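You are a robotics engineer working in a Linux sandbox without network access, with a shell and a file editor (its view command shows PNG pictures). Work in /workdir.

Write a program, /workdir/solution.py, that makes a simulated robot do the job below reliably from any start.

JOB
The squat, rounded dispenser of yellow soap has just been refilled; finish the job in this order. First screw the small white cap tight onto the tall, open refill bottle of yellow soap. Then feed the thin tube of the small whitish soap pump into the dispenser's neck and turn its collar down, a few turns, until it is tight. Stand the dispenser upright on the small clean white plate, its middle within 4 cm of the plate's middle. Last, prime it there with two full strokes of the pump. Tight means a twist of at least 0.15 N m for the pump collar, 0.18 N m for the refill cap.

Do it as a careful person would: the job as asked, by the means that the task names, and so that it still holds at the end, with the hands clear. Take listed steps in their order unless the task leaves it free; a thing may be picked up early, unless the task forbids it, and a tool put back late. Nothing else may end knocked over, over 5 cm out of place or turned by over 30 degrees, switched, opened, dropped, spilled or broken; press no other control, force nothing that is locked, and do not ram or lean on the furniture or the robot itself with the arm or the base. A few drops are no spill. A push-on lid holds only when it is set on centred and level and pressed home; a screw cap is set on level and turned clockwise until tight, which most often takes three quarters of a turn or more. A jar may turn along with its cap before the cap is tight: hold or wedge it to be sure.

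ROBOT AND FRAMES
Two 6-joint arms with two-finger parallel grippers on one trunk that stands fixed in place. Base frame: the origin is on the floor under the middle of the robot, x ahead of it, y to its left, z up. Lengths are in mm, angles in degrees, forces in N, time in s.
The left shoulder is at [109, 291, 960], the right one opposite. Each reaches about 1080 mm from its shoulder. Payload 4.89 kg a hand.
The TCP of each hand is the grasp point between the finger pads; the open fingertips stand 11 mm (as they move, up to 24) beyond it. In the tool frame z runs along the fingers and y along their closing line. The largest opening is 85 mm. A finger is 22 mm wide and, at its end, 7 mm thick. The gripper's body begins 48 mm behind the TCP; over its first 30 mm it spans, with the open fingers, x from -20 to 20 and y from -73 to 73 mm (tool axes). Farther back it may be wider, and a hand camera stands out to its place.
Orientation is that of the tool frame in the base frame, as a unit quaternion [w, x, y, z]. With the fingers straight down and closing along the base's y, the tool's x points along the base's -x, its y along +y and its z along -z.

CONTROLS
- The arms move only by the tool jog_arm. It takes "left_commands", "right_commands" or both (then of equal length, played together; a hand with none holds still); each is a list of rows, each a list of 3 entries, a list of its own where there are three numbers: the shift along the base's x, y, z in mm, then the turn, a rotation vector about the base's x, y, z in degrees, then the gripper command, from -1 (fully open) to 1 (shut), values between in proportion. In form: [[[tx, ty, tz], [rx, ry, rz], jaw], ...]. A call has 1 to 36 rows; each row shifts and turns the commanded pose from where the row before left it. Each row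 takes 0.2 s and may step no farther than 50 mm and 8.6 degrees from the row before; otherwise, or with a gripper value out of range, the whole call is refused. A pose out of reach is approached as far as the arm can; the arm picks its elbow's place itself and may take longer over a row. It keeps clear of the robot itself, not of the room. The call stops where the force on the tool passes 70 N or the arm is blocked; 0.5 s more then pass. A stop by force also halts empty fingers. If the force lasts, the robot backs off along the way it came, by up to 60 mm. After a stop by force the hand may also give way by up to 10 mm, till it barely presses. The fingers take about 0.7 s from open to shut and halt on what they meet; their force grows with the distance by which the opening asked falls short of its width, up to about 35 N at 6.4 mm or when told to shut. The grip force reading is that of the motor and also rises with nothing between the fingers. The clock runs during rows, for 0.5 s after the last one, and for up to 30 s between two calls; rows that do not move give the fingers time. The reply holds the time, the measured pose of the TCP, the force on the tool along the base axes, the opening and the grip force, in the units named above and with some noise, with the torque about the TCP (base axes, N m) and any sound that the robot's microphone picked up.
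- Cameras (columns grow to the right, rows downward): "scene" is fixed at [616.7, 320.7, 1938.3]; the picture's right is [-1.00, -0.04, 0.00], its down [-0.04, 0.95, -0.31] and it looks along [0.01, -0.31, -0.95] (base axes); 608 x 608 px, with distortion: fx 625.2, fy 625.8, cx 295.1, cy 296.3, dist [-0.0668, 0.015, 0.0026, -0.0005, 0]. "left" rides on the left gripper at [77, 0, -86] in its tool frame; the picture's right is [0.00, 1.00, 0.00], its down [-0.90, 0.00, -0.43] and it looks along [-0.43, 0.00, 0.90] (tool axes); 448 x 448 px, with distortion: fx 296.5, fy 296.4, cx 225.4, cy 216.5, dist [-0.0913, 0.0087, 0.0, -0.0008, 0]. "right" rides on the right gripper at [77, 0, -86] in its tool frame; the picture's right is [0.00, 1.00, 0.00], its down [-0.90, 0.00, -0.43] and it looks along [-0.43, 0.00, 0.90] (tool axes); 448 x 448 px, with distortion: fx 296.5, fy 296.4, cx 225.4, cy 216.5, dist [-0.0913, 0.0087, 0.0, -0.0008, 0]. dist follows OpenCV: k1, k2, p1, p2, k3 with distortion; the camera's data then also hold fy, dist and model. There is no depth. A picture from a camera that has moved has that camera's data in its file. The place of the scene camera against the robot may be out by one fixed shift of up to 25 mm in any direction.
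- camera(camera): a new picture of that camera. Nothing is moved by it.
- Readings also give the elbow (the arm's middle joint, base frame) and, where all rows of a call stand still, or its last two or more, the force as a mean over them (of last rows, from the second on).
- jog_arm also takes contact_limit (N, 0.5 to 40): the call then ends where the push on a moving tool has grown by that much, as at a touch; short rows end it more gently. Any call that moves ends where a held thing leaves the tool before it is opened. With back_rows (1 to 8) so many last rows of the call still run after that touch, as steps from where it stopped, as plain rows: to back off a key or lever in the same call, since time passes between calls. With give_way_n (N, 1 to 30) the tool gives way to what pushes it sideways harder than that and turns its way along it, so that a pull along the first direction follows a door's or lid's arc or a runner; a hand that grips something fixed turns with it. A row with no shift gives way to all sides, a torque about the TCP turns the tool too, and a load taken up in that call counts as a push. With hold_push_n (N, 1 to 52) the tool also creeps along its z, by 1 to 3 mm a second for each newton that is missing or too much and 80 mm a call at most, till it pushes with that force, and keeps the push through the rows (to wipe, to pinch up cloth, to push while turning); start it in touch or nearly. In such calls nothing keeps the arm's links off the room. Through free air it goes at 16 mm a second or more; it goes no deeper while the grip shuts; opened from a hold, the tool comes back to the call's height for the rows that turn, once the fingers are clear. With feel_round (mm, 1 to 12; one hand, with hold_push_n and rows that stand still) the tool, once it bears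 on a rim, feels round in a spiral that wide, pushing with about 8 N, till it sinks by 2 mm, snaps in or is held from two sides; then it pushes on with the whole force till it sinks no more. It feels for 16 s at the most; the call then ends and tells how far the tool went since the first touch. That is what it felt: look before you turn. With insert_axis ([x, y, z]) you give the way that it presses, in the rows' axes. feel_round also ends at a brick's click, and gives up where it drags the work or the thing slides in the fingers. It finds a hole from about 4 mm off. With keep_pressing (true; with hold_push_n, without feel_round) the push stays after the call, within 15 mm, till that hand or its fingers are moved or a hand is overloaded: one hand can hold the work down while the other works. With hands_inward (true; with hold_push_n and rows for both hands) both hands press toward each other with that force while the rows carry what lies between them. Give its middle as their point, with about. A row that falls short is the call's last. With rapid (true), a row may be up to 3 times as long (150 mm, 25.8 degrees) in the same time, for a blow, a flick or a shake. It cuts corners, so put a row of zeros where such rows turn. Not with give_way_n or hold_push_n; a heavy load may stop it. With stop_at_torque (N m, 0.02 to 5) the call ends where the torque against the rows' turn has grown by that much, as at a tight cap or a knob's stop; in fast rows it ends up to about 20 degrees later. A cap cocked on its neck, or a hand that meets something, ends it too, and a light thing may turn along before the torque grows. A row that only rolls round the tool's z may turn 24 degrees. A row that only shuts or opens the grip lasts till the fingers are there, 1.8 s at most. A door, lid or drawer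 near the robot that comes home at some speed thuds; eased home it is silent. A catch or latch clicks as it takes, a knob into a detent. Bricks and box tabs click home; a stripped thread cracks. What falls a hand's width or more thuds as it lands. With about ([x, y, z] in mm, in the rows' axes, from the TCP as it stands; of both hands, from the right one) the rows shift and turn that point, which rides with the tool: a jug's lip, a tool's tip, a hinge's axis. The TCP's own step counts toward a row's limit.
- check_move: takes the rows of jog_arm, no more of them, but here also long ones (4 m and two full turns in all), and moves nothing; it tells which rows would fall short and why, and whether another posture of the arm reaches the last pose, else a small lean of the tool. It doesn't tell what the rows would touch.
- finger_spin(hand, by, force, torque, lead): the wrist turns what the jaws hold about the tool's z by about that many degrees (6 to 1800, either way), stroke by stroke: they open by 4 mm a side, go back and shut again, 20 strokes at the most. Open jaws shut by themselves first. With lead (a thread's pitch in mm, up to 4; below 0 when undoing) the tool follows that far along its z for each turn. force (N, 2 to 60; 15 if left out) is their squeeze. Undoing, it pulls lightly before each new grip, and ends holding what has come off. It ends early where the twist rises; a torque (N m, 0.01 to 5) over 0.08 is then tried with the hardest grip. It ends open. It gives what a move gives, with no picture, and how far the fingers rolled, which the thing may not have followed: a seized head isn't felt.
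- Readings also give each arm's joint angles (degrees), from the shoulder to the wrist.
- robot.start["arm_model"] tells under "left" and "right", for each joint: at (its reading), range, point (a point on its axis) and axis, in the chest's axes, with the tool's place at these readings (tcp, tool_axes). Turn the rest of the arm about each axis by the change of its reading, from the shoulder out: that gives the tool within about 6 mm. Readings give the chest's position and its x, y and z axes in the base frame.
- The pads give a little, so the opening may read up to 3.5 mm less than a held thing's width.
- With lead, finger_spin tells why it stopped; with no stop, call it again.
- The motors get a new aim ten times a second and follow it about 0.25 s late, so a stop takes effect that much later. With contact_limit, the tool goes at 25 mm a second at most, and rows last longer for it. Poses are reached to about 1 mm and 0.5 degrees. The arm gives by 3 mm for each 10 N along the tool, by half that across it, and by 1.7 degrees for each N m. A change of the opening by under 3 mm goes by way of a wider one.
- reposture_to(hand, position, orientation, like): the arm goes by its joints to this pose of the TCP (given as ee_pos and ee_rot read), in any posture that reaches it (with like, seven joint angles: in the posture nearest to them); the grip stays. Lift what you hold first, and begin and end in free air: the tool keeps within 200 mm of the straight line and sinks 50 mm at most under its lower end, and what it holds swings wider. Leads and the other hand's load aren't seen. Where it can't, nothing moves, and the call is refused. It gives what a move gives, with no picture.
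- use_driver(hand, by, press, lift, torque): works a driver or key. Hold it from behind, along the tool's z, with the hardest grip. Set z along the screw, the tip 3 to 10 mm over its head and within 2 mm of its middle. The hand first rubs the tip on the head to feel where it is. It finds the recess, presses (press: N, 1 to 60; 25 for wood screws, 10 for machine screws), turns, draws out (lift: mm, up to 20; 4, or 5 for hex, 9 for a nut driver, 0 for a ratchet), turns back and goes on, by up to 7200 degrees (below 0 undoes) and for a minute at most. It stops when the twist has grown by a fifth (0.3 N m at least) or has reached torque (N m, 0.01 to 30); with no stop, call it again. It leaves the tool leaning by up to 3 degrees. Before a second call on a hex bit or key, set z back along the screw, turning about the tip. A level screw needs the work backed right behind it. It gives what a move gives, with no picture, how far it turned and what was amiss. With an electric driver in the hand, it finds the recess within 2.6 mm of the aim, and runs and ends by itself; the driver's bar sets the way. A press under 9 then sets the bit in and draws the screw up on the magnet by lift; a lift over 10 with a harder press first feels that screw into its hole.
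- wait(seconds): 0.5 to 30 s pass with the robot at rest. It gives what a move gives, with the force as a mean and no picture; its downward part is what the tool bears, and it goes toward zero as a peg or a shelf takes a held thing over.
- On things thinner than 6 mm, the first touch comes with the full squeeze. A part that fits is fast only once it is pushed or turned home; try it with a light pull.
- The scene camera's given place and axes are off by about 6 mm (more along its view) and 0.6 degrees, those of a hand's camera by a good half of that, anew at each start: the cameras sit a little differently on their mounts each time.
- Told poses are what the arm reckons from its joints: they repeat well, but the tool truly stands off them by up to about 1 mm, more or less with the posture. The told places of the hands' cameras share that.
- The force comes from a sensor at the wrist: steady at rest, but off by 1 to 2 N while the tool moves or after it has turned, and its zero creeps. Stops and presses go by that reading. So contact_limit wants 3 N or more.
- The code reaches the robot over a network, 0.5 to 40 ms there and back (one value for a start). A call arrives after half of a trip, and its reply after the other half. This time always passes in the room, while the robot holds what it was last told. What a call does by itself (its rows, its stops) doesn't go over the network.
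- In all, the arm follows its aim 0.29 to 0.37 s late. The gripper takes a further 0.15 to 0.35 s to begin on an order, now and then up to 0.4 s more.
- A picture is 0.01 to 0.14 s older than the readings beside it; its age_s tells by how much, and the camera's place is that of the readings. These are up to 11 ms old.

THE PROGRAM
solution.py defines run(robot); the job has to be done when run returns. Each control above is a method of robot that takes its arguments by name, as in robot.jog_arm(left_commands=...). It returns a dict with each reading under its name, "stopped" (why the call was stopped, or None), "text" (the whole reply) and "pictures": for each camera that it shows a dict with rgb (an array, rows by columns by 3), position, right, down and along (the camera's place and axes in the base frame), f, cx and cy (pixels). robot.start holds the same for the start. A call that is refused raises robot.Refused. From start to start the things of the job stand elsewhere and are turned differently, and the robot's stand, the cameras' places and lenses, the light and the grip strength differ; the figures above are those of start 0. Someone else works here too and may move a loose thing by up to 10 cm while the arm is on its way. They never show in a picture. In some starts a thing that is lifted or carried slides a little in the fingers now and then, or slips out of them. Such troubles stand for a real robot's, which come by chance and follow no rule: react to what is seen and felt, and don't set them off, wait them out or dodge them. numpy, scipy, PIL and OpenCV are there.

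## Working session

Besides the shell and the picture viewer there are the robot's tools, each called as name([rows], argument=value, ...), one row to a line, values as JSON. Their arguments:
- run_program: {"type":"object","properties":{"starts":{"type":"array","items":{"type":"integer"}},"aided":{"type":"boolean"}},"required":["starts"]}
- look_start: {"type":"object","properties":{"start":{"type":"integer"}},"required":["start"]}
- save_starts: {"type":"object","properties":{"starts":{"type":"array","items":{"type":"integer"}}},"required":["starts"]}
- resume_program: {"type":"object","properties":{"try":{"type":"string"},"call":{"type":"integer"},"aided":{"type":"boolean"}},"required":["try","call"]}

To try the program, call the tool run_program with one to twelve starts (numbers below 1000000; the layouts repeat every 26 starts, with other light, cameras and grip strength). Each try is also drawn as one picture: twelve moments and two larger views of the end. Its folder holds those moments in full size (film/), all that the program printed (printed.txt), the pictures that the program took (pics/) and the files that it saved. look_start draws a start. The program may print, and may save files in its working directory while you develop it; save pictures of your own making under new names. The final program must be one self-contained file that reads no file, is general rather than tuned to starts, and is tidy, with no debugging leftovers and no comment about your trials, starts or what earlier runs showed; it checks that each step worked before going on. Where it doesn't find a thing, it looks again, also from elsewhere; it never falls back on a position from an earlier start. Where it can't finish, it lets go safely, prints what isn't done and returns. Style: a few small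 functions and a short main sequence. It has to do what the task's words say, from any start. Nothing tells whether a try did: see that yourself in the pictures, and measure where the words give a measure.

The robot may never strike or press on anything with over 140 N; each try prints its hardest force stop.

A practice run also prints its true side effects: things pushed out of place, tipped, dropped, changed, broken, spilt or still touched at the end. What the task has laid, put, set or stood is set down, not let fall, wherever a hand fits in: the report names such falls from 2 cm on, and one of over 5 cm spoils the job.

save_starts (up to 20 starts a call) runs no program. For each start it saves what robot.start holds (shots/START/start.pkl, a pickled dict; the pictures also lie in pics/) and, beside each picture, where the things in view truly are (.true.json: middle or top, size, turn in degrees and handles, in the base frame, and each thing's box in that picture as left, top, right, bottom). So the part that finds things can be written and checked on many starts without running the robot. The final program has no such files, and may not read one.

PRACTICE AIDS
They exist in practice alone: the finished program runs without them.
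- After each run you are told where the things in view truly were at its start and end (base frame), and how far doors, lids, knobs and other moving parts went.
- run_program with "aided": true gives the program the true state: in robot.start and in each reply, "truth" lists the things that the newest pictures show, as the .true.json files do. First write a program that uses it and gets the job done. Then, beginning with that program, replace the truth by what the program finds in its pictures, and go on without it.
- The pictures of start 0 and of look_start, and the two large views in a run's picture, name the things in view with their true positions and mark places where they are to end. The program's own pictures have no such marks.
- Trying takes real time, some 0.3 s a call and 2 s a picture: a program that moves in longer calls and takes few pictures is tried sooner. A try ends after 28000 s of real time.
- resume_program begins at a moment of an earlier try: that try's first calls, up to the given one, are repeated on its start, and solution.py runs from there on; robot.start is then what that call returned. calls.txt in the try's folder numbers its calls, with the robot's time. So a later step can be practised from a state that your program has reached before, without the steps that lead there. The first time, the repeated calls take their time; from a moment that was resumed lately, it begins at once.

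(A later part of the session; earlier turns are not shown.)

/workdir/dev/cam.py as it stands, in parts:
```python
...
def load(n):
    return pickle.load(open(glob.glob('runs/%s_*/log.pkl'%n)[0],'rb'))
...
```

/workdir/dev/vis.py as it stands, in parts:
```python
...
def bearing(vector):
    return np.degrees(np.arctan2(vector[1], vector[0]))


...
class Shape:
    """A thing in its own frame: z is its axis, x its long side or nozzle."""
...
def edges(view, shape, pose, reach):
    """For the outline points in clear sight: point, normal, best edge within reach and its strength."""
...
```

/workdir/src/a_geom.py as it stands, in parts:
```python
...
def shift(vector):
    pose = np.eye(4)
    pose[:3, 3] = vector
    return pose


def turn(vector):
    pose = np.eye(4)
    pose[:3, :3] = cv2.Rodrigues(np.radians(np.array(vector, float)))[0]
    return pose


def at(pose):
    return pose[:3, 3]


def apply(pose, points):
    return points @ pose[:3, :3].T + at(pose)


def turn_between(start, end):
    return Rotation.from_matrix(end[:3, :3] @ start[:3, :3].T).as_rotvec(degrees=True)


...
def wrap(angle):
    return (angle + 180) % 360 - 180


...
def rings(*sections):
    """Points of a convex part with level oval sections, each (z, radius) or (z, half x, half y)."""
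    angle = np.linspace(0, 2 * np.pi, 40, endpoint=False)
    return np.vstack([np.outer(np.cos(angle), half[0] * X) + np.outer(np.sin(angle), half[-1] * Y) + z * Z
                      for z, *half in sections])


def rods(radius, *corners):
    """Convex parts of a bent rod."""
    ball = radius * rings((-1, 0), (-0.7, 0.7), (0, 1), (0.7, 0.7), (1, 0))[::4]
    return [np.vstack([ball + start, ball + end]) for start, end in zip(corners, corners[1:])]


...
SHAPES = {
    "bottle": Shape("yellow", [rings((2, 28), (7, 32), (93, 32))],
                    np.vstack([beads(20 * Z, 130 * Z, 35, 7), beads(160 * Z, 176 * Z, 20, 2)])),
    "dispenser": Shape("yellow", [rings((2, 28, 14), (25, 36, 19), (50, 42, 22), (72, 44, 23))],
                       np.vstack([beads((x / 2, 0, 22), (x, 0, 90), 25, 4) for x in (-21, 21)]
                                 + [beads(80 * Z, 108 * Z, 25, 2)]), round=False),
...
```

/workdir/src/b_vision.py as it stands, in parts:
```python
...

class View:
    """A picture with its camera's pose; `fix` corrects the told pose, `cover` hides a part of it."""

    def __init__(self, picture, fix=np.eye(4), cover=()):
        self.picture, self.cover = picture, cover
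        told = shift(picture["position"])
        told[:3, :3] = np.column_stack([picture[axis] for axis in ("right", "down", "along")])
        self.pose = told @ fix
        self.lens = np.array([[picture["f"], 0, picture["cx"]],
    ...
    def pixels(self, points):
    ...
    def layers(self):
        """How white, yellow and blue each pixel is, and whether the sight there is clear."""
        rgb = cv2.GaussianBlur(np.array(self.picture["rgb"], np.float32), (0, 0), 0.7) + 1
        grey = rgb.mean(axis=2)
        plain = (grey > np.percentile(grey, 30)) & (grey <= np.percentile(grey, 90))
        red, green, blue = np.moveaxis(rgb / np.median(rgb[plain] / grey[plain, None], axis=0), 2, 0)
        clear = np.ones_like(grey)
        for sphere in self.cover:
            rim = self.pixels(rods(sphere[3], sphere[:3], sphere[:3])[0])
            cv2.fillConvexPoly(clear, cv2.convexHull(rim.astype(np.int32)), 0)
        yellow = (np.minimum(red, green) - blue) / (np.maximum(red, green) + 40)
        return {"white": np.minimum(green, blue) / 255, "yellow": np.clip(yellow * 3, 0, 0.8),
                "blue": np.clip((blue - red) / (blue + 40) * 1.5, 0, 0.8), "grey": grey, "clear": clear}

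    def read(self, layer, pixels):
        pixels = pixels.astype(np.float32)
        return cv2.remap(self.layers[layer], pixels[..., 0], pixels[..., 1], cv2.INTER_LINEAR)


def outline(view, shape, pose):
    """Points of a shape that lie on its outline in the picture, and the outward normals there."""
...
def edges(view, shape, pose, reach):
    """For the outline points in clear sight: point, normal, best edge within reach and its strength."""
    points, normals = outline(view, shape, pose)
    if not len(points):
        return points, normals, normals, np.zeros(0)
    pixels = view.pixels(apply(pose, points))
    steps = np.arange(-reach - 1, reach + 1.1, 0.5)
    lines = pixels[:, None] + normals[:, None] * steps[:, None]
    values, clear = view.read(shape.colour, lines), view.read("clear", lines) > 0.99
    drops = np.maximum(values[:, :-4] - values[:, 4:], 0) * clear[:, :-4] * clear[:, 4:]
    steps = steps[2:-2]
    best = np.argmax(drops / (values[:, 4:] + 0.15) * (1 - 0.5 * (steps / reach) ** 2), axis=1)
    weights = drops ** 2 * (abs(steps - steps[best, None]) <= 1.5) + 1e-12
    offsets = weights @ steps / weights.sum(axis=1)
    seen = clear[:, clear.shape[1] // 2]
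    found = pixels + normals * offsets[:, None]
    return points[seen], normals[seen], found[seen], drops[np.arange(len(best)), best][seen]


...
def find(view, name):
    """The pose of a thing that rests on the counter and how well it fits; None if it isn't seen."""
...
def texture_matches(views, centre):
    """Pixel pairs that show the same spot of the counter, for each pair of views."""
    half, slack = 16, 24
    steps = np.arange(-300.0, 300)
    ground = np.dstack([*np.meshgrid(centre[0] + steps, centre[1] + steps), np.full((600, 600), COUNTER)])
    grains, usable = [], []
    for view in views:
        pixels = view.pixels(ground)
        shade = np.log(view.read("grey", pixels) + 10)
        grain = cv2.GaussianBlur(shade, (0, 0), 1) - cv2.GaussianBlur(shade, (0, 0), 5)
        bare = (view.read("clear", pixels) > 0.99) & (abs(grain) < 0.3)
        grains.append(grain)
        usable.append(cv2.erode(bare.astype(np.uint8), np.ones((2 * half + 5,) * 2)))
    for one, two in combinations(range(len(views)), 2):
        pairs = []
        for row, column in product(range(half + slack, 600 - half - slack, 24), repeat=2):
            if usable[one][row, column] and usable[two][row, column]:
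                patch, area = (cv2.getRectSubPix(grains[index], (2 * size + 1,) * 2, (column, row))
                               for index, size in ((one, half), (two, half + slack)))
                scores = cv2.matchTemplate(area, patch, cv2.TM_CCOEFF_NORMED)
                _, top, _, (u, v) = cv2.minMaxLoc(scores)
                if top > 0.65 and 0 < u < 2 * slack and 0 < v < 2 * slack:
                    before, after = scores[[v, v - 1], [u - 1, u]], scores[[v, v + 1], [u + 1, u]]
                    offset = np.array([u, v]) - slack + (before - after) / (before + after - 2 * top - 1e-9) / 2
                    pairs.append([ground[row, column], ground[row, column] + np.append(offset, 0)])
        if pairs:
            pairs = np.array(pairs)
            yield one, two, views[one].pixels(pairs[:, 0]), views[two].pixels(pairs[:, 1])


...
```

View /workdir/v/a.png

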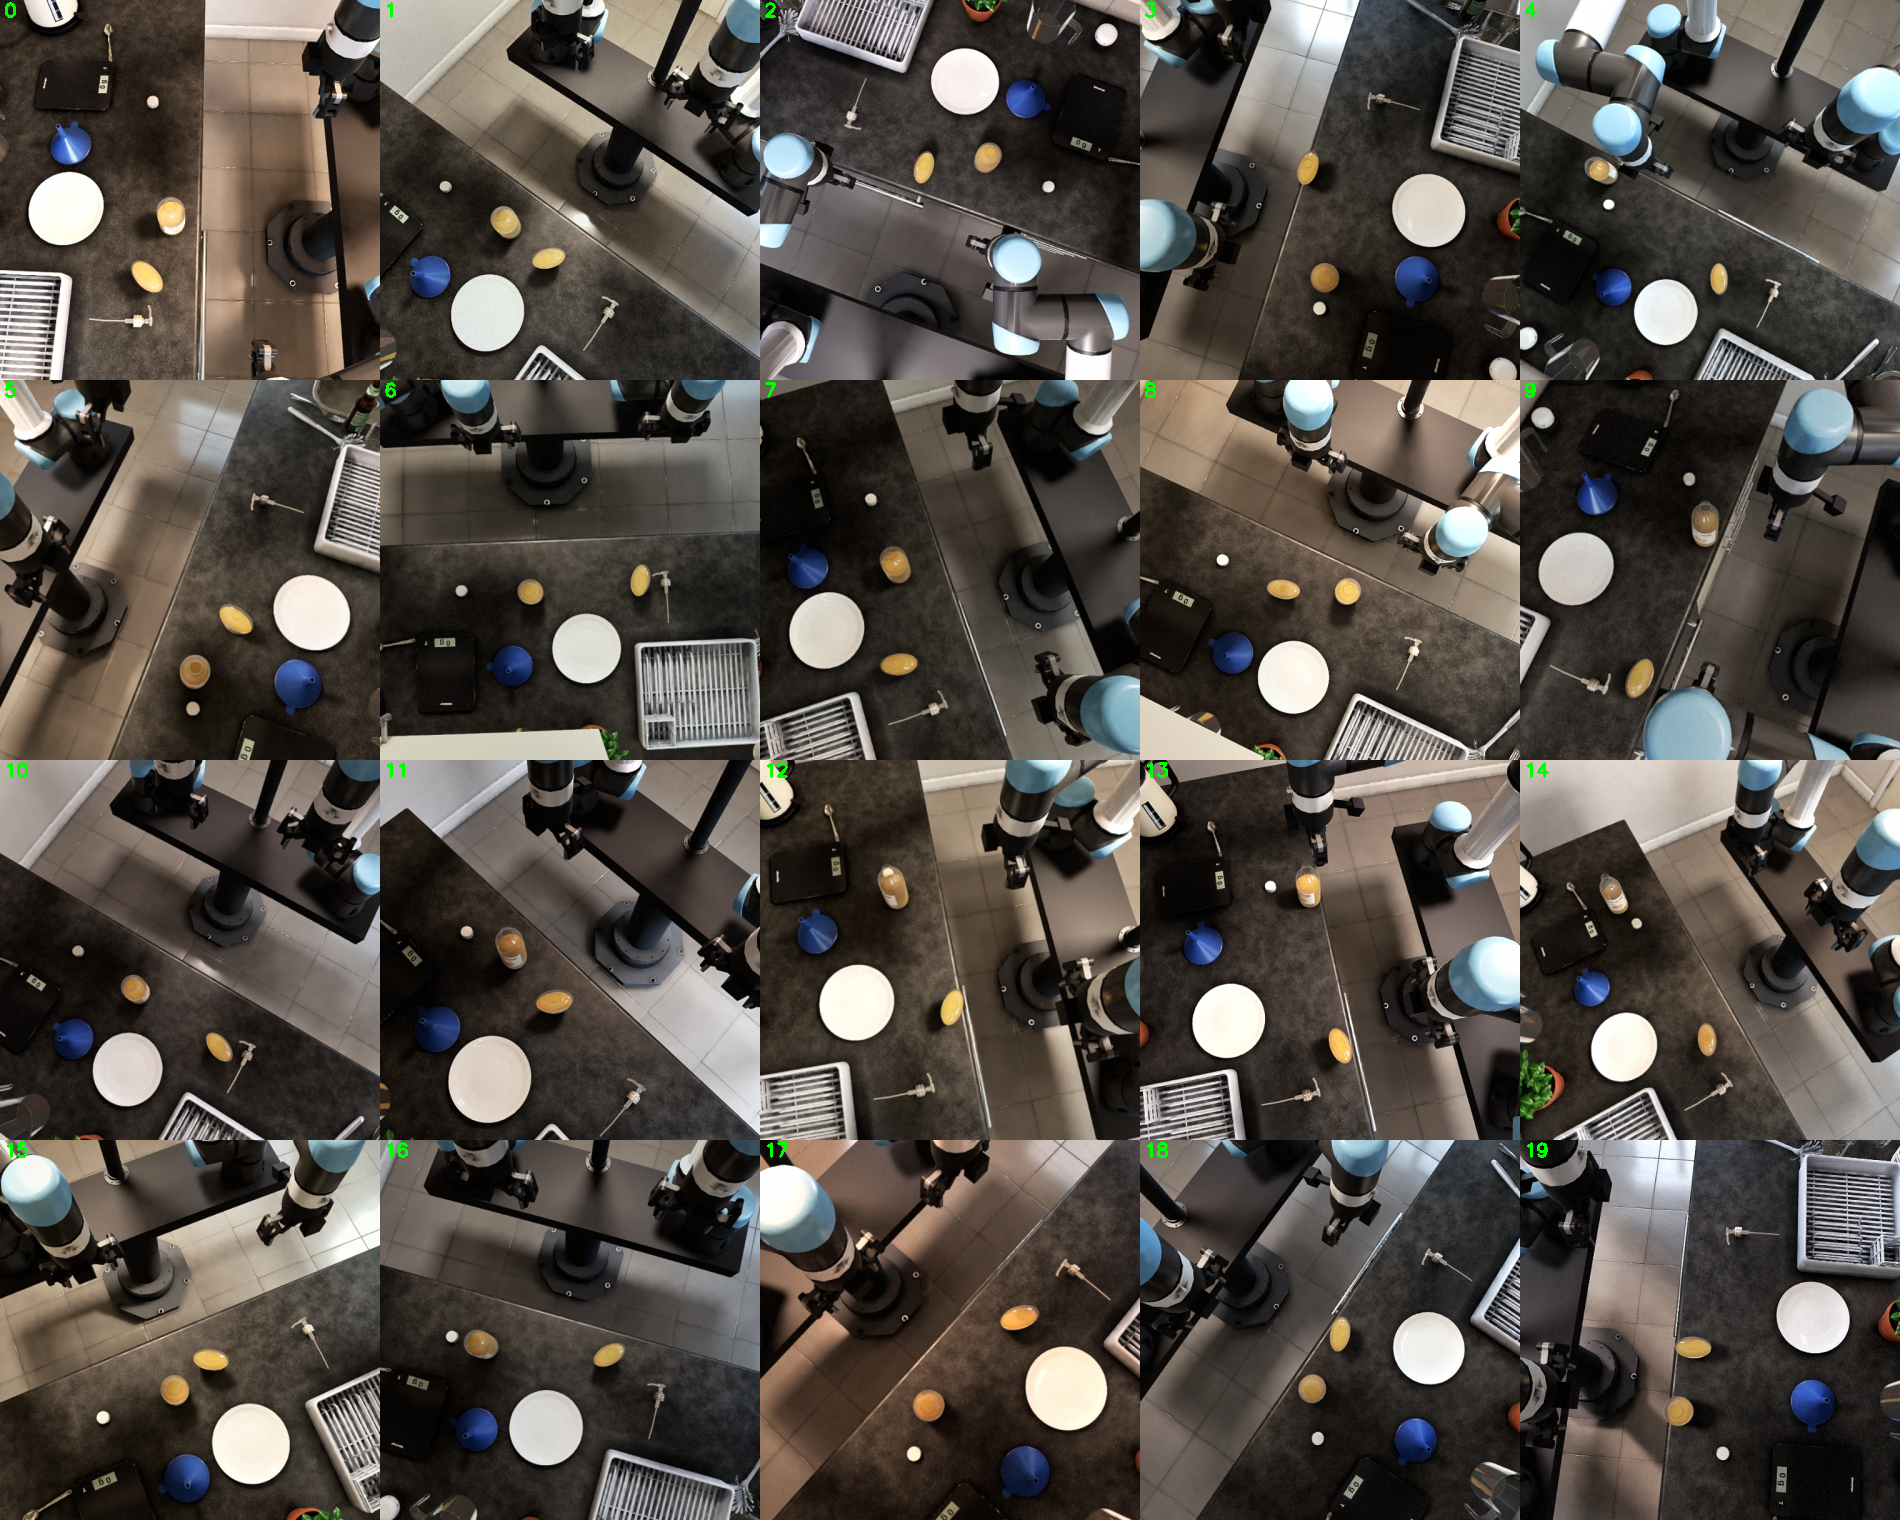

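```bash
cd /workdir; cat src/a_geom.py src/b_vision.py > dev/vis.py; cat > dev/ov.py <<'E'
import numpy as np, cv2
def crop(M,view,shape,pose,size=300,extra=(),layer=None,margin=1.25,label='',gamma=.8):
    pts,_=M.outline(view,shape,pose); px=view.pixels(M.apply(pose,pts))
    allp=np.vstack([px]+[view.pixels(e) for e in extra])
    c=(allp.min(0)+allp.max(0))/2; half=np.ptp(allp,axis=0).max()/2*margin+4
    s=size/(2*half); A=np.array([[s,0,size/2-s*c[0]],[0,s,size/2-s*c[1]]])
    src=(255*(np.array(view.picture['rgb'])[:,:,::-1]/255.)**gamma).astype(np.uint8) if layer is None else cv2.cvtColor((view.layers[layer]*300).clip(0,255).astype(np.uint8),cv2.COLOR_GRAY2BGR)
    im=cv2.warpAffine(src,A,(size,size),flags=cv2.INTER_CUBIC)
    for p in allp:
        q=A[:,:2]@p+A[:,2]; cv2.circle(im,(int(round(q[0])),int(round(q[1]))),0,(0,255,0),-1) if size<=300 else cv2.circle(im,(int(round(q[0])),int(round(q[1]))),1,(0,255,0),-1)
    cv2.putText(im,label,(3,14),0,.5,(255,255,0),1)
    return im
def save(ims,cols,name='v/a.png'):
    ims=list(ims)
    while len(ims)%cols: ims.append(ims[0]*0)
    cv2.imwrite(name,np.vstack([np.hstack(ims[i:i+cols]) for i in range(0,len(ims),cols)]))
E
cat > dev/t5.py <<'E'
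import sys; sys.path.insert(0,'dev')
import pickle, vis, ov
from vis import *
V=pickle.load(open('dev/V0.pkl','rb'))
ims=[]
for n,pose,top,r in (('bottle',shift([658,108,900]),186,13),('dispenser',shift([708,256,900])@turn(139*Z),131,12)):
  for h in V:
    for i,v in enumerate(V[h]):
        c=v.pixels(at(pose)+50*Z)
        if (c>30).all() and (c<418).all():
            ims.append(ov.crop(vis,v,SHAPES[n],pose,320,[apply(pose,rings((top,r)))[::2]],label=f'{h}{i}'))
ov.save(ims,6)
E
python3 dev/t5.py
```

```text
(no output)
```

View /workdir/v/a.png

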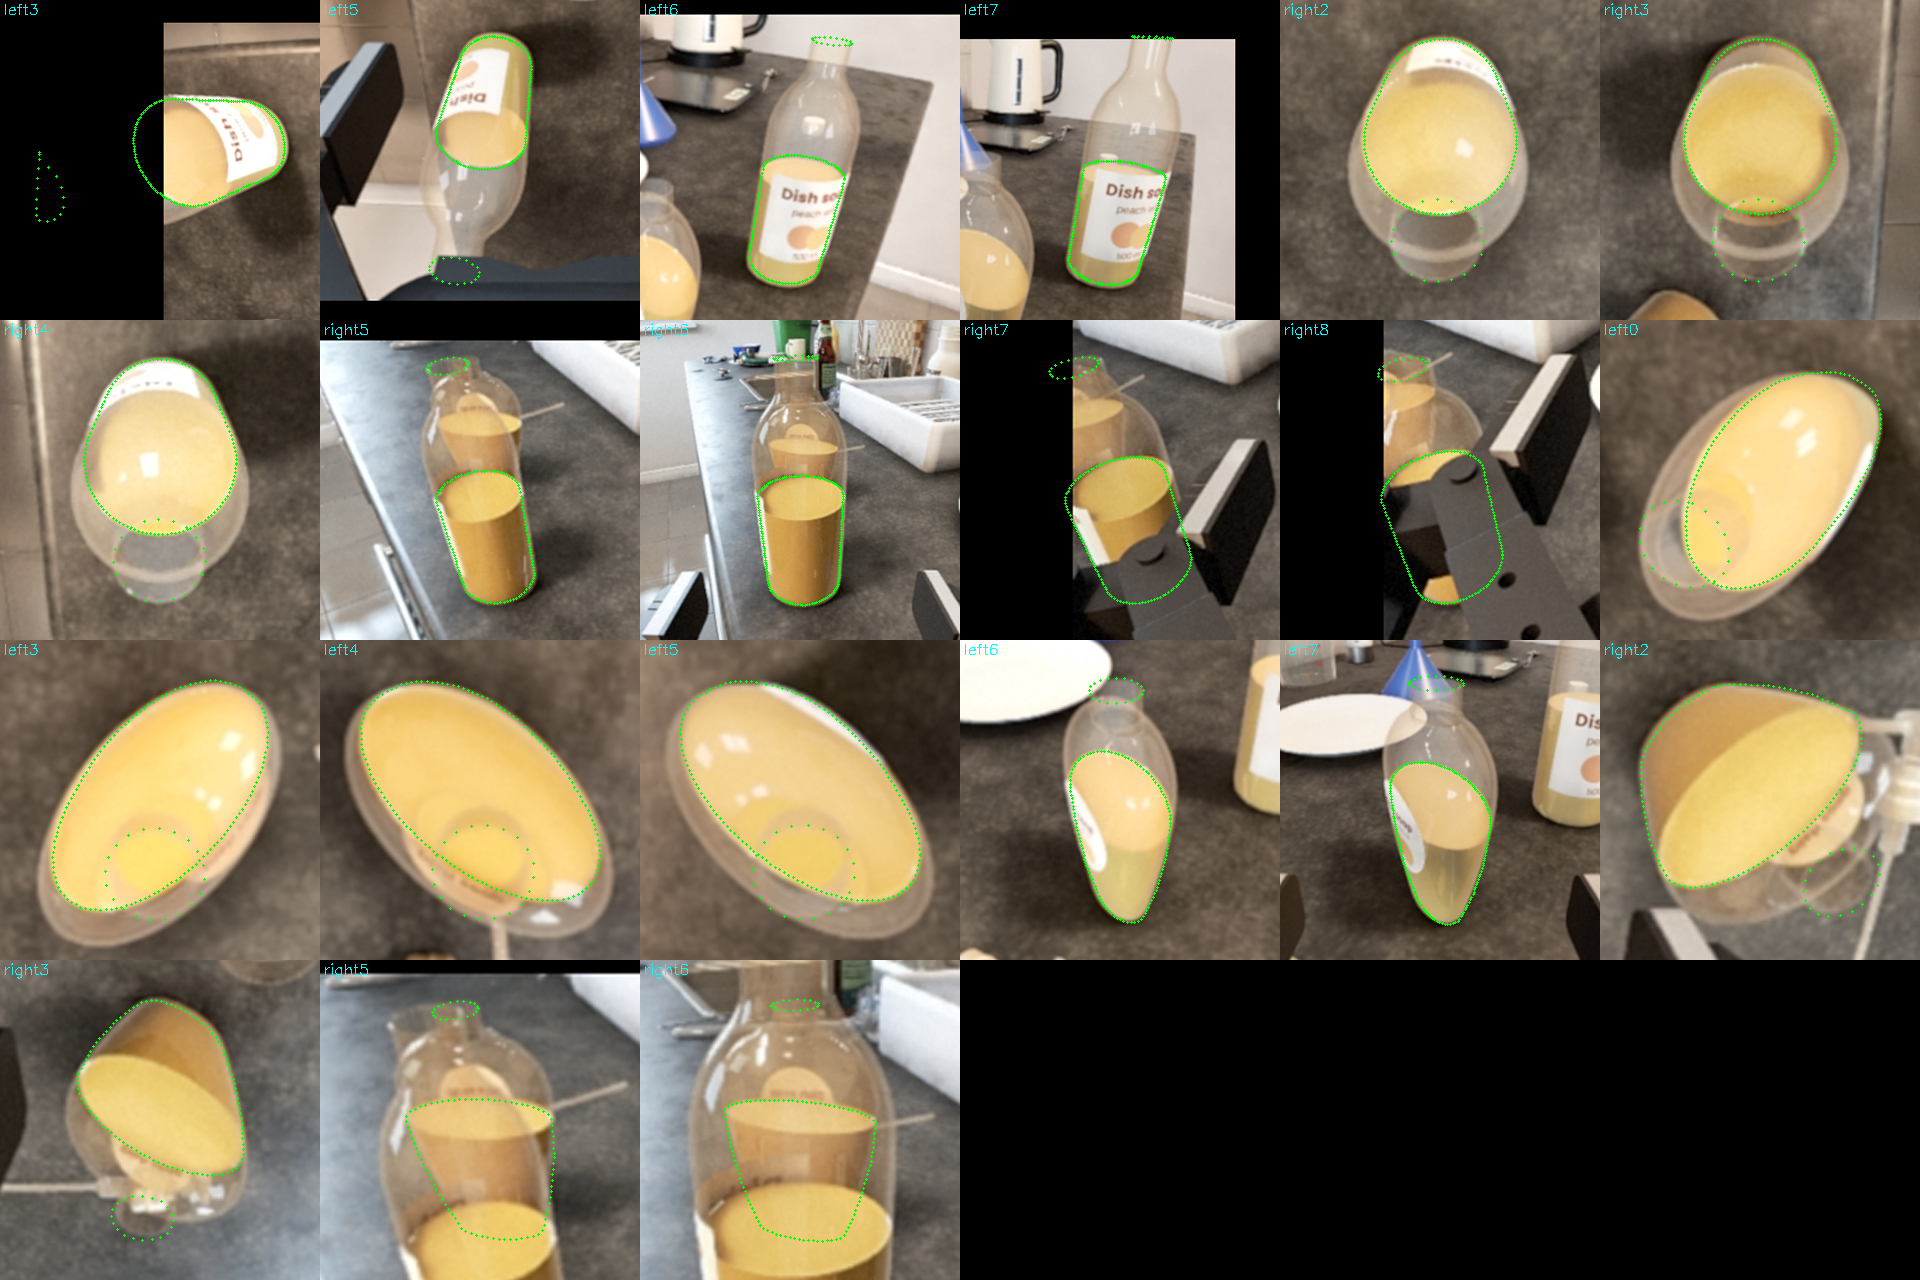

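```bash
cd /workdir; sed -i "s/label=f'{h}{i}'))/label=f'{h}{i}',layer=sys.argv[1] if len(sys.argv)>1 else None))/" dev/t5.py; python3 dev/t5.py yellow; python3 -c "
import cv2; im=cv2.imread('v/a.png'); cv2.imwrite('v/a.png',cv2.resize(im,None,fx=.6,fy=.6,interpolation=cv2.INTER_AREA))"
```

```text
(no output)
```

View /workdir/v/a.png

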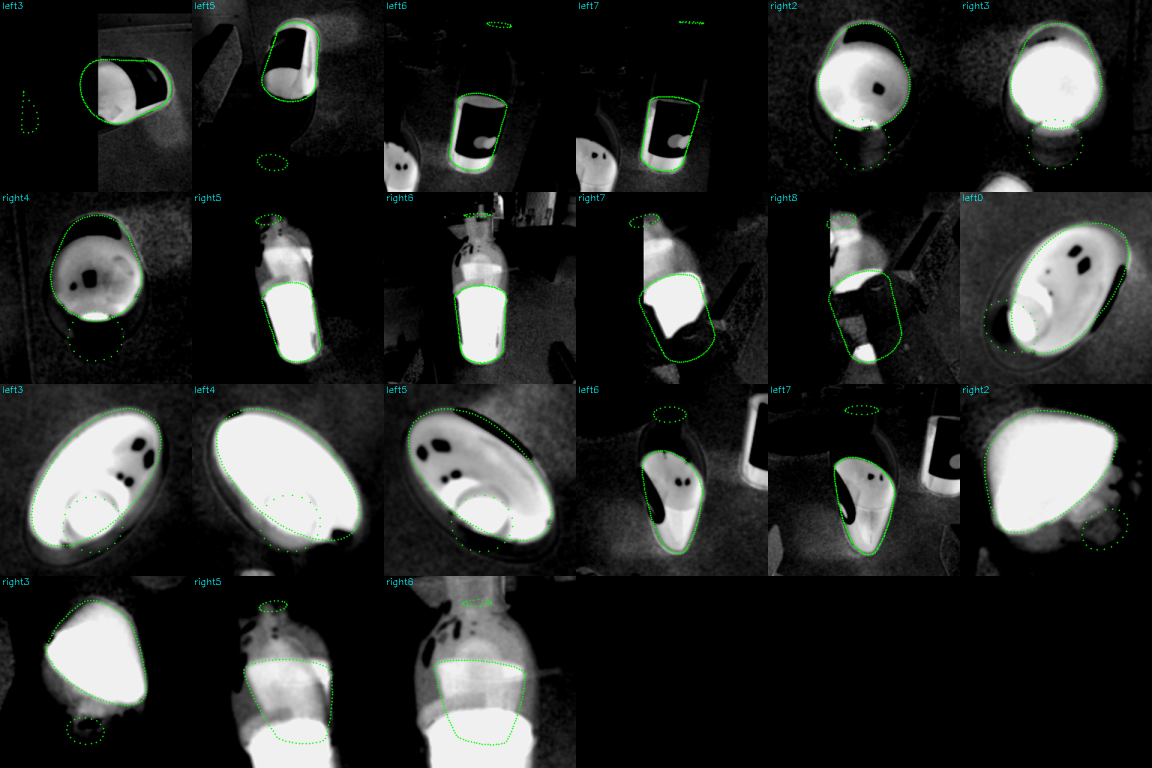

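```bash
cd /workdir; python3 - <<'E'
s=open('src/b_vision.py').read()
s=s.replace('''        return {"white": np.minimum(green, blue) / 255, "yellow": np.clip(yellow * 3, 0, 0.8),
                "blue": np.clip((blue - red) / (blue + 40) * 1.5, 0, 0.8), "grey": grey, "clear": clear}''','''        return {"white": np.minimum(green, blue) / 255, "yellow": np.clip(yellow * 3, 0, 0.8),
                "blue": np.clip((blue - red) / (blue + 40) * 2.5, 0, 1.5), "light": (red + green) / 510, "clear": clear}''')
s=s.replace('''    values, clear = view.read(shape.colour, lines), view.read("clear", lines) > 0.99
''','''    values = view.read("light", lines) + MIX * view.read(shape.colour, lines)
    clear = view.read("clear", lines) > 0.99
''')
s=s.replace("(values[:, 4:] + 0.15)","(values[:, 4:] + REL)")
s=s.replace('np.log(view.read("grey", pixels) + 10)','np.log(view.read("light", pixels) + 0.04)')
s=s.replace("class View:","MIX, REL = 0.25, 0.3\n\n\nclass View:")
open('src/b_vision.py','w').write(s)
E
cat src/a_geom.py src/b_vision.py > dev/vis.py
cat > dev/t6.py <<'E'
import sys; sys.path.insert(0,'dev')
import pickle, vis, ov, cam
from vis import *
V=pickle.load(open('dev/V0.pkl','rb'))
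for h in V:
    for v in V[h]: v.__dict__.pop('layers',None)
for mix,rel in ((0,.15),(0,5),(.25,.15),(.25,.5),(.25,5),(.5,.5)):
  vis.MIX,vis.REL=mix,rel; print(mix,rel)
  for n,pose in (('bottle',shift([658,108,900])),('dispenser',shift([708,256,900])@turn(139*Z))):
    out=[]
    for h in V:
      for i,v in enumerate(V[h]):
        c=v.pixels(at(pose)+50*Z)
        if (c>30).all() and (c<418).all() and not(h=='right' and i>4):
            p,q=find(v,n)
            out.append('%s%d '%(h[0],i)+('-' if p is None else '%.1f,%.1f/%d q%.2f'%(*(at(p)-at(pose))[:2],wrap(2*turn_between(pose,p)[2])/2,q)))
    print('  ',n[:3],' | '.join(out))
E
python3 dev/t6.py
```

```text
0 0.15
   bot l3 0.4,3.2/0 q0.70 | l5 1.7,3.5/0 q0.69 | l6 -0.2,5.6/0 q0.74 | l7 -0.4,9.7/0 q0.64 | r2 -0.3,-1.0/0 q0.77 | r3 1.0,-1.7/0 q0.70 | r4 0.9,0.1/0 q0.67
   dis l0 0.4,-1.7/1 q0.63 | l3 -0.9,-0.5/-4 q0.69 | l4 0.5,-0.7/3 q0.79 | l5 0.5,0.4/2 q0.65 | l6 1.3,-0.1/2 q0.76 | l7 1.1,0.5/1 q0.70 | r2 0.3,-0.6/0 q0.83 | r3 -0.6,-1.1/0 q0.93
0 5
   bot l3 0.3,3.0/0 q0.73 | l5 1.5,3.4/0 q0.75 | l6 -0.3,5.5/0 q0.76 | l7 -0.5,9.6/0 q0.65 | r2 -0.2,-0.9/0 q0.78 | r3 0.9,-1.7/0 q0.74 | r4 0.7,-0.1/0 q0.72
   dis l0 3.1,-2.2/9 q0.63 | l3 -0.4,-0.8/-3 q0.72 | l4 -0.0,-0.2/2 q0.84 | l5 0.5,0.3/2 q0.70 | l6 1.2,-0.3/1 q0.77 | l7 1.2,0.3/1 q0.71 | r2 0.3,-0.7/0 q0.92 | r3 -0.6,-1.1/0 q0.93
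0.25 0.15
   bot l3 0.4,3.2/0 q0.70 | l5 1.6,3.7/0 q0.74 | l6 -0.5,6.0/0 q0.76 | l7 -0.5,10.2/0 q0.64 | r2 -0.4,-1.1/0 q0.78 | r3 1.0,-1.7/0 q0.77 | r4 0.8,-0.1/0 q0.74
   dis l0 0.4,-2.0/1 q0.63 | l3 0.3,-0.0/-1 q0.72 | l4 0.2,-0.2/2 q0.81 | l5 0.4,0.2/2 q0.70 | l6 1.3,-0.1/2 q0.76 | l7 1.1,0.5/1 q0.71 | r2 0.4,-0.5/0 q0.91 | r3 -0.4,-0.7/0 q0.95
0.25 0.5
   bot l3 0.3,3.2/0 q0.72 | l5 1.4,3.7/0 q0.75 | l6 -0.5,5.9/0 q0.76 | l7 -0.6,10.1/0 q0.65 | r2 -0.4,-1.1/0 q0.81 | r3 0.9,-1.7/0 q0.77 | r4 0.7,-0.2/0 q0.76
   dis l0 0.5,-1.9/1 q0.63 | l3 0.3,-0.1/-1 q0.74 | l4 0.3,-0.0/2 q0.84 | l5 0.4,0.1/2 q0.71 | l6 1.2,-0.1/2 q0.78 | l7 1.1,0.4/1 q0.72 | r2 0.4,-0.5/0 q0.92 | r3 -0.5,-0.7/0 q0.98
0.25 5
   bot l3 0.2,3.0/0 q0.73 | l5 1.3,3.6/0 q0.75 | l6 -0.6,5.8/0 q0.79 | l7 -0.6,10.0/0 q0.65 | r2 -0.3,-1.0/0 q0.83 | r3 0.9,-1.7/0 q0.78 | r4 0.6,-0.3/0 q0.77
   dis l0 2.4,-0.7/8 q0.65 | l3 0.3,-0.2/-1 q0.78 | l4 0.3,0.2/1 q0.88 | l5 0.4,0.0/1 q0.73 | l6 1.2,-0.3/1 q0.78 | l7 1.1,0.3/1 q0.73 | r2 0.4,-0.5/0 q0.94 | r3 -0.5,-0.7/0 q0.99
0.5 0.5
   bot l3 0.2,3.2/0 q0.70 | l5 1.1,4.0/0 q0.74 | l6 -0.8,6.3/0 q0.79 | l7 -0.7,9.9/0 q0.65 | r2 -0.6,-1.2/0 q0.74 | r3 0.9,-1.8/0 q0.77 | r4 0.6,-0.4/0 q0.79
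   dis l0 2.6,-1.3/8 q0.67 | l3 -0.0,-0.4/-2 q0.72 | l4 0.4,0.0/2 q0.81 | l5 -0.1,-0.7/0 q0.78 | l6 1.2,-0.1/1 q0.77 | l7 1.0,0.4/0 q0.73 | r2 0.4,-0.4/0 q0.91 | r3 -0.4,-0.4/1 q0.93
```

```bash
cd /workdir; cat > dev/sf.py <<'E'
import numpy as np, cv2
from scipy.optimize import least_squares
def shapefit(M,make,x0,data,prior=2.0,rounds=(3,2,2)):
    x0=np.array(x0,float); x=x0.copy()
    for reach in rounds:
        F=[]
        for v,pose in data:
            sh,po=make(x,pose); p,n,f,s=M.edges(v,sh,po,reach)[:4]; F.append(f[s>.06])
        def res(y):
            y=y-100; out=[]
            for (v,pose),f in zip(data,F):
                sh,po=make(y,pose)
                H=[cv2.convexHull(v.pixels(M.apply(po,p)).astype(np.float32)) for p in sh.parts]
                out+=[max(cv2.pointPolygonTest(h,q,True) for h in H) for q in f]
            return np.r_[out,(y-x0)/prior]
        r=least_squares(res,x+100,diff_step=1e-3,loss='cauchy',f_scale=.6,max_nfev=15); x=r.x-100
        print(x.round(1),'med',np.median(abs(r.fun)).round(2),'in',np.mean(abs(r.fun)<1.3).round(2))
    return x
E
cat > dev/t7.py <<'E'
import sys; sys.path.insert(0,'dev')
import pickle, vis, ov, cam, sf
from vis import *
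V=pickle.load(open('dev/V0.pkl','rb'))
for h in V:
    for v in V[h]: v.__dict__.pop('layers',None)
def data(pose,z=50,skip=True):
    return [(v,pose) for h in V for i,v in enumerate(V[h]) if (abs(v.pixels(at(pose)+z*Z)-224)<194).all() and not(skip and h=='right' and i>4)]
sf.shapefit(vis,lambda x,p:(Shape('yellow',[rings((0,x[0]),(7,x[1]),(x[3]-8,x[4]),(x[3],x[2]))],None),shift([*x[-2:],0])@p),[28,33,32,94,33,0,0],data(shift([658,108,900])))
sf.shapefit(vis,lambda x,p:(Shape('yellow',[rings((1,x[0],x[1]),(25,x[2],x[3]),(50,x[4],x[5]),(x[8],x[6],x[7]))],None),shift([*x[-2:],0])@p),[28,14,36,19,42,22,44,23,72,0,0],data(shift([708,256,900])@turn(139*Z)))
D=data(shift([741.5,356.7,900]),10); ims=[]
for v,_ in D:
    p,q=find(v,'pump'); 
    if p is None: continue
    print(at(p),bearing(p[:3,2]),q)
    ims.append(ov.crop(vis,v,SHAPES['pump'],p,560,margin=1.05))
ov.save(ims[:6],3)
E
python3 dev/t7.py
```

```text
[31.9 33.6 33.1 90.6 34.4 -0.1 -0.4] med 0.34 in 0.96
[32.2 33.5 33.5 89.6 34.5 -0.1 -0.5] med 0.29 in 0.98
[32.3 33.5 33.5 89.5 34.6 -0.1 -0.5] med 0.3 in 0.98
[26.7 15.6 34.7 19.4 40.3 23.  44.3 24.7 71.2  0.3 -0.3] med 0.26 in 0.99
[26.6 15.7 34.6 19.5 40.2 23.  44.3 25.  71.   0.4 -0.4] med 0.27 in 1.0
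[26.6 15.7 34.6 19.5 40.2 23.  44.3 25.  71.   0.4 -0.4] med 0.27 in 1.0
[741.94 356.72 914.5 ] -179.08870670173104 0.93125
[741.33 356.99 914.5 ] -179.06269049242584 0.7463768115942029
[741.55 357.05 914.5 ] -178.97339422285845 0.6203966005665722
[741.6  356.68 914.5 ] -179.23378474007313 0.8924050632911392
[740.74 356.39 914.5 ] -178.15985035675664 0.9090909090909091
[741.48 356.77 914.5 ] -179.06014908913326 0.8348623853211009
[ 880.77 -297.16  914.5 ] 96.46352535317398 0.6363636363636364
[ 906.76 -328.3   914.5 ] 130.3713986919624 0.6428571428571429
[740.88 355.56 914.5 ] -179.15350756301677 0.8571428571428571
[581.44  68.84 914.5 ] 92.7504053726515 0.3785310734463277
```

View /workdir/v/a.png

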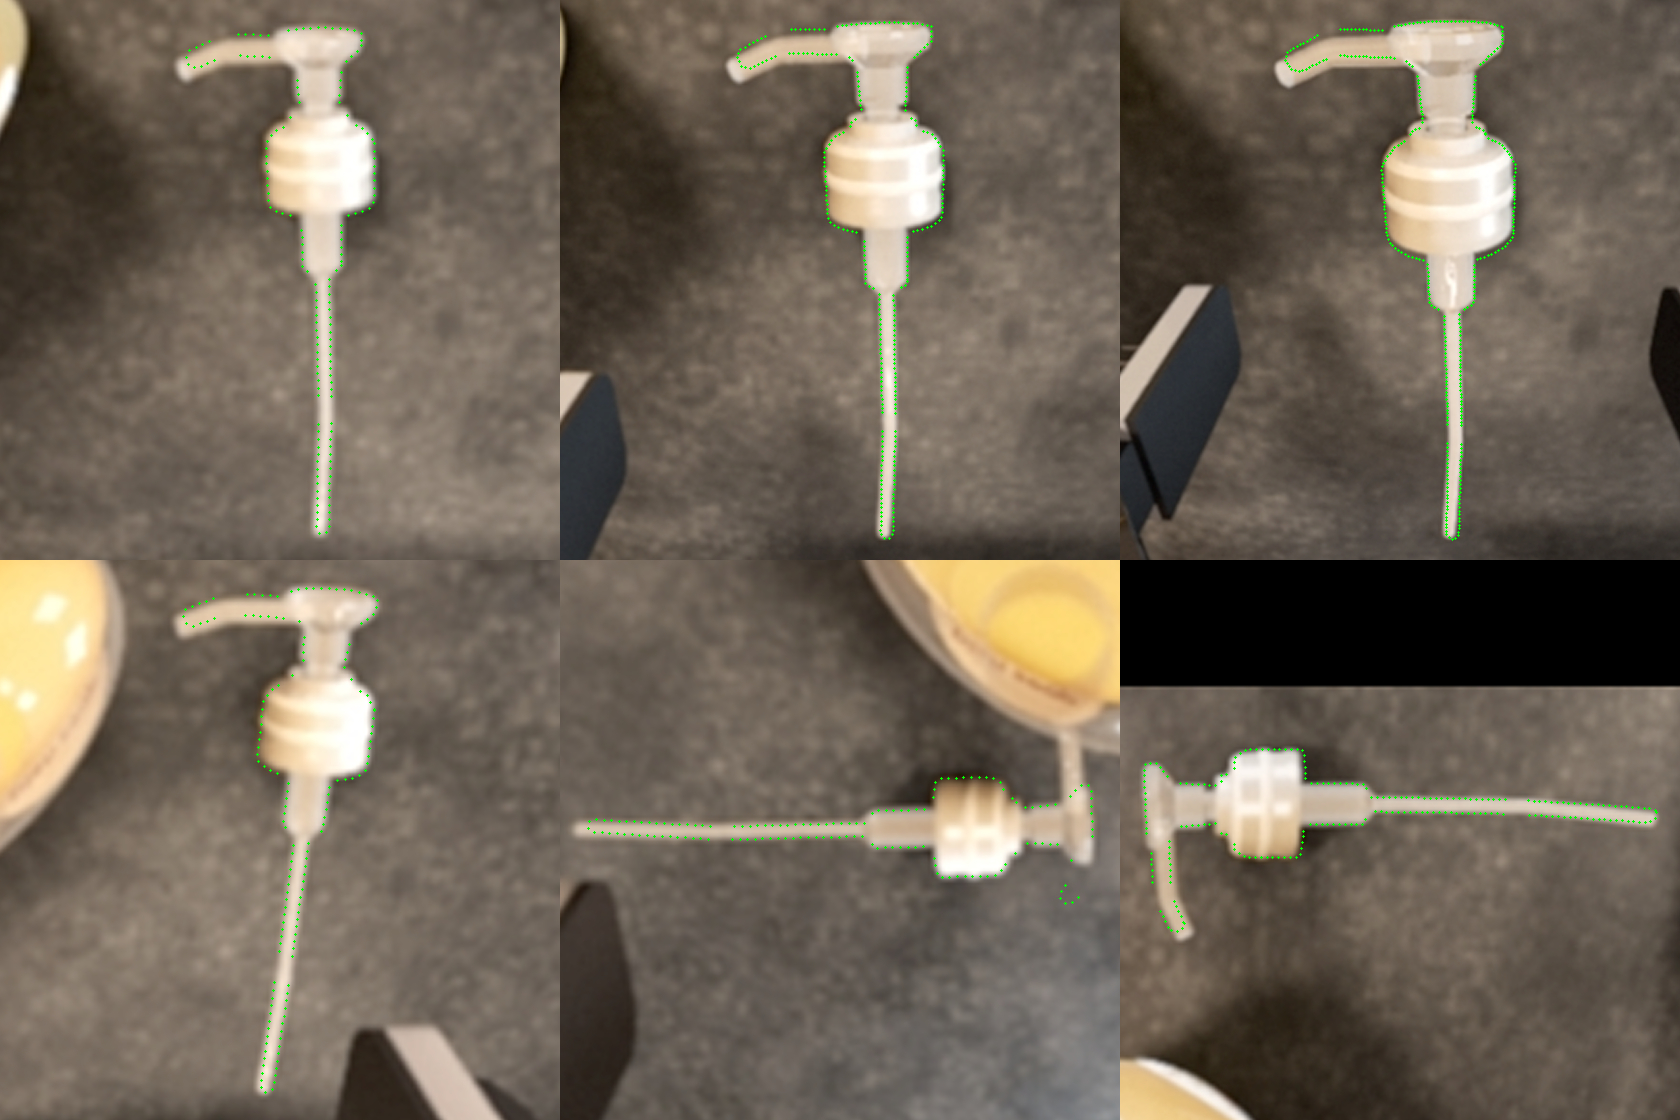

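```bash
cd /workdir; cat > dev/t8.py <<'E'
exec(open('dev/t7.py').read().split('sf.shapefit')[0])
def make(x,p):
    (dx,dy,dz,yaw,pitch,roll, cr,cz1,cz2,cr2,lr,lz,sr,hz,hz2,hr,top,br,bz,nr,nz,n1,n1z,n2,n2z,tr,t1x,t1y,t2x,t2y,tz)=x
    parts=[rings((0,cr),(cz1,cr),(cz2,cr2)),rings((cz2,lr),(lz,lr)),rings((lz,sr),(hz,sr)),rings((hz,sr),(hz2,hr),(top,hr)),rings((bz,br),(0,br)),
       *rods(nr,(10,0,nz),(n1,0,n1z),(n2,0,n2z)),*rods(tr,(0,0,bz),(t1x,t1y,-62),(t2x,t2y,tz))]
    return Shape('white',parts,None),shift([741.5+dx,356.7+dy,914.5+dz])@turn(yaw*Z)@turn((-90+pitch)*Y)@turn((-109+3*roll)*Z)
D=data(shift([741.5,356.7,900]),10); D=[D[i] for i in (0,1,2,3,4,5,8)]
x=sf.shapefit(vis,make,[0,0,0,1,0,0, 14.5,16,19,12.5,8,23,5.5,37,42,11.3,45,5.5,-19,2.8,41.5,26,41,37,36,2,0,0,0,4,-105],D,prior=1.5)
print(dict(zip("dx,dy,dz,yaw,pitch,roll,cr,cz1,cz2,cr2,lr,lz,sr,hz,hz2,hr,top,br,bz,nr,nz,n1,n1z,n2,n2z,tr,t1x,t1y,t2x,t2y,tz".split(','),x.round(1).tolist())))
L=cam.load('004')
for r in ('005','006','007'):
  for e in cam.load(r):
    for t in e['truth'] or []:
        if 'pump' in t['name']: print(r,e['cam'],{k:v for k,v in t.items() if k not in('box','moves','shut_open')},e['state']['left_ee_pos'])
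E
python3 dev/t8.py | cut -c1-520 | head -30
```

```text
[  -0.7    0.2   -0.9    1.2    0.     0.9   14.2   16.5   19.2   12.4    8.1   23.3    5.9   35.8   40.2   11.2   44.3    5.5  -19.6    3.    39.9   25.6   39.3   36.8   34.5    2.1   -0.1   -0.5
    1.7    3.3 -107.6] med 0.2 in 0.99
[  -0.8    0.2   -0.9    1.1    0.1    1.4   14.1   16.4   19.    12.5    8.1   23.3    5.9   35.6   40.    11.2   44.1    5.5  -19.8    3.1   39.5   25.8   38.8   36.3   34.3    2.1   -0.2   -0.4
    1.7    3.4 -107.5] med 0.2 in 0.99
[  -0.9    0.2   -1.     1.1    0.1    1.4   14.2   16.2   19.    12.4    8.1   23.3    5.9   35.6   39.9   11.1   44.1    5.5  -20.     3.1   39.4   25.9   38.6   36.2   34.3    2.1   -0.2   -0.4
    1.7    3.3 -107.6] med 0.21 in 0.99
{'dx': -0.9, 'dy': 0.2, 'dz': -1.0, 'yaw': 1.1, 'pitch': 0.1, 'roll': 1.4, 'cr': 14.2, 'cz1': 16.2, 'cz2': 19.0, 'cr2': 12.4, 'lr': 8.1, 'lz': 23.3, 'sr': 5.9, 'hz': 35.6, 'hz2': 39.9, 'hr': 11.1, 'top': 44.1, 'br': 5.5, 'bz': -20.0, 'nr': 3.1, 'nz': 39.4, 'n1': 25.9, 'n1z': 38.6, 'n2': 36.2, 'n2z': 34.3, 'tr': 2.1, 't1x': -0.2, 't1y': -0.4, 't2x': 1.7, 't2y': 3.3, 'tz': -107.6}
005 right {'name': 'soap pump', 'centre': [703.0, 301.0, 912.0], 'handles': [[697.0, 306.0, 914.0]], 'axis': [1.0, 0.02, 0.0], 'now': -0.0} [705.6, -59.0, 999.8]
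005 right {'name': 'pump collar', 'centre': [785.0, 308.0, 914.0], 'size': [29.0, 29.0, 128.0], 'yaw': -89.0, 'tilt': 90, 'foot_top_z': [894.0, 934.0]} [705.6, -59.0, 999.8]
005 right {'name': 'soap pump', 'centre': [703.0, 301.0, 912.0], 'handles': [[697.0, 306.0, 914.0]], 'axis': [1.0, 0.02, 0.0], 'now': -0.0} [705.9, -59.2, 999.8]
005 right {'name': 'pump collar', 'centre': [785.0, 308.0, 914.0], 'size': [29.0, 29.0, 128.0], 'yaw': -89.0, 'tilt': 90, 'foot_top_z': [894.0, 934.0]} [705.9, -59.2, 999.8]
005 right {'name': 'soap pump', 'centre': [703.0, 301.0, 912.0], 'handles': [[697.0, 306.0, 914.0]], 'axis': [1.0, 0.02, 0.0], 'now': -0.0} [706.2, -59.1, 999.9]
005 right {'name': 'pump collar', 'centre': [785.0, 308.0, 914.0], 'size': [29.0, 29.0, 128.0], 'yaw': -89.0, 'tilt': 90, 'foot_top_z': [894.0, 934.0]} [706.2, -59.1, 999.9]
005 right {'name': 'soap pump', 'centre': [703.0, 301.0, 912.0], 'handles': [[697.0, 306.0, 914.0]], 'axis': [1.0, 0.02, 0.0], 'now': -0.0} [706.0, -59.5, 999.9]
005 right {'name': 'pump collar', 'centre': [785.0, 308.0, 914.0], 'size': [29.0, 29.0, 128.0], 'yaw': -89.0, 'tilt': 90, 'foot_top_z': [894.0, 934.0]} [706.0, -59.5, 999.9]
005 right {'name': 'soap pump', 'centre': [703.0, 301.0, 912.0], 'handles': [[697.0, 306.0, 914.0]], 'axis': [1.0, 0.02, 0.0], 'now': -0.0} [705.7, -59.7, 999.7]
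005 right {'name': 'pump collar', 'centre': [785.0, 308.0, 914.0], 'size': [29.0, 29.0, 128.0], 'yaw': -89.0, 'tilt': 90, 'foot_top_z': [894.0, 934.0]} [705.7, -59.7, 999.7]
005 right {'name': 'soap pump', 'centre': [703.0, 301.0, 912.0], 'handles': [[697.0, 306.0, 914.0]], 'axis': [1.0, 0.02, 0.0], 'now': -0.0} [705.9, -59.7, 999.7]
005 right {'name': 'pump collar', 'centre': [785.0, 308.0, 914.0], 'size': [29.0, 29.0, 128.0], 'yaw': -89.0, 'tilt': 90, 'foot_top_z': [894.0, 934.0]} [705.9, -59.7, 999.7]
005 right {'name': 'soap pump', 'centre': [703.0, 301.0, 912.0], 'handles': [[697.0, 306.0, 914.0]], 'axis': [1.0, 0.02, 0.0], 'now': -0.0} [705.8, -58.9, 999.8]
005 right {'name': 'pump collar', 'centre': [785.0, 308.0, 914.0], 'size': [29.0, 29.0, 128.0], 'yaw': -89.0, 'tilt': 90, 'foot_top_z': [894.0, 934.0]} [705.8, -58.9, 999.8]
006 left {'name': 'soap pump', 'centre': [703.0, 301.0, 912.0], 'handles': [[697.0, 306.0, 914.0]], 'axis': [1.0, 0.02, 0.0], 'now': -0.0} [726.8, 306.4, 977.5]
006 left {'name': 'pump collar', 'centre': [785.0, 308.0, 914.0], 'size': [29.0, 29.0, 128.0], 'yaw': -89.0, 'tilt': 90, 'foot_top_z': [894.0, 934.0]} [726.8, 306.4, 977.5]
006 left {'name': 'soap pump', 'centre': [703.0, 301.0, 913.0], 'handles': [[696.0, 306.0, 914.0]], 'axis': [1.0, 0.01, 0.0], 'now': -0.0} [726.9, 306.5, 926.6]
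006 left {'name': 'pump collar', 'centre': [785.0, 307.0, 914.0], 'size': [29.0, 29.0, 128.0], 'yaw': -89.0, 'tilt': 90, 'foot_top_z': [894.0, 934.0]} [726.9, 306.5, 926.6]
006 left {'name': 'soap pump', 'centre': [703.0, 301.0, 1183.0], 'handles': [[696.0, 306.0, 1184.0]], 'axis': [1.0, 0.01, 0.0], 'now': -0.0} [726.9, 306.4, 1197.0]
006 left {'name': 'pump collar', 'centre': [785.0, 307.0, 1184.0], 'size': [29.0, 29.0, 128.0], 'yaw': -89.0, 'tilt': 90, 'foot_top_z': [1164.0, 1205.0]} [726.9, 306.4, 1197.0]
006 left {'name': 'soap pump', 'centre': [722.0, 193.0, 1213.0], 'handles': [[717.0, 194.0, 1220.0]], 'axis': [0.0, 0.0, -1.0], 'now': -0.0} [716.6, 204.6, 1188.5]
006 left {'name': 'pump collar', 'centre': [717.0, 194.0, 1131.0], 'size': [29.0, 29.0, 128.0], 'yaw': 45.0, 'tilt': 0, 'foot_top_z': [1067.0, 1195.0]} [716.6, 204.6, 1188.5]
006 left {'name': 'soap pump', 'centre': [721.0, 93.0, 1188.0], 'handles': [[716.0, 94.0, 1194.0]], 'axis': [0.0, 0.0, -1.0], 'now': -0.0} [716.0, 104.3, 1163.1]
```

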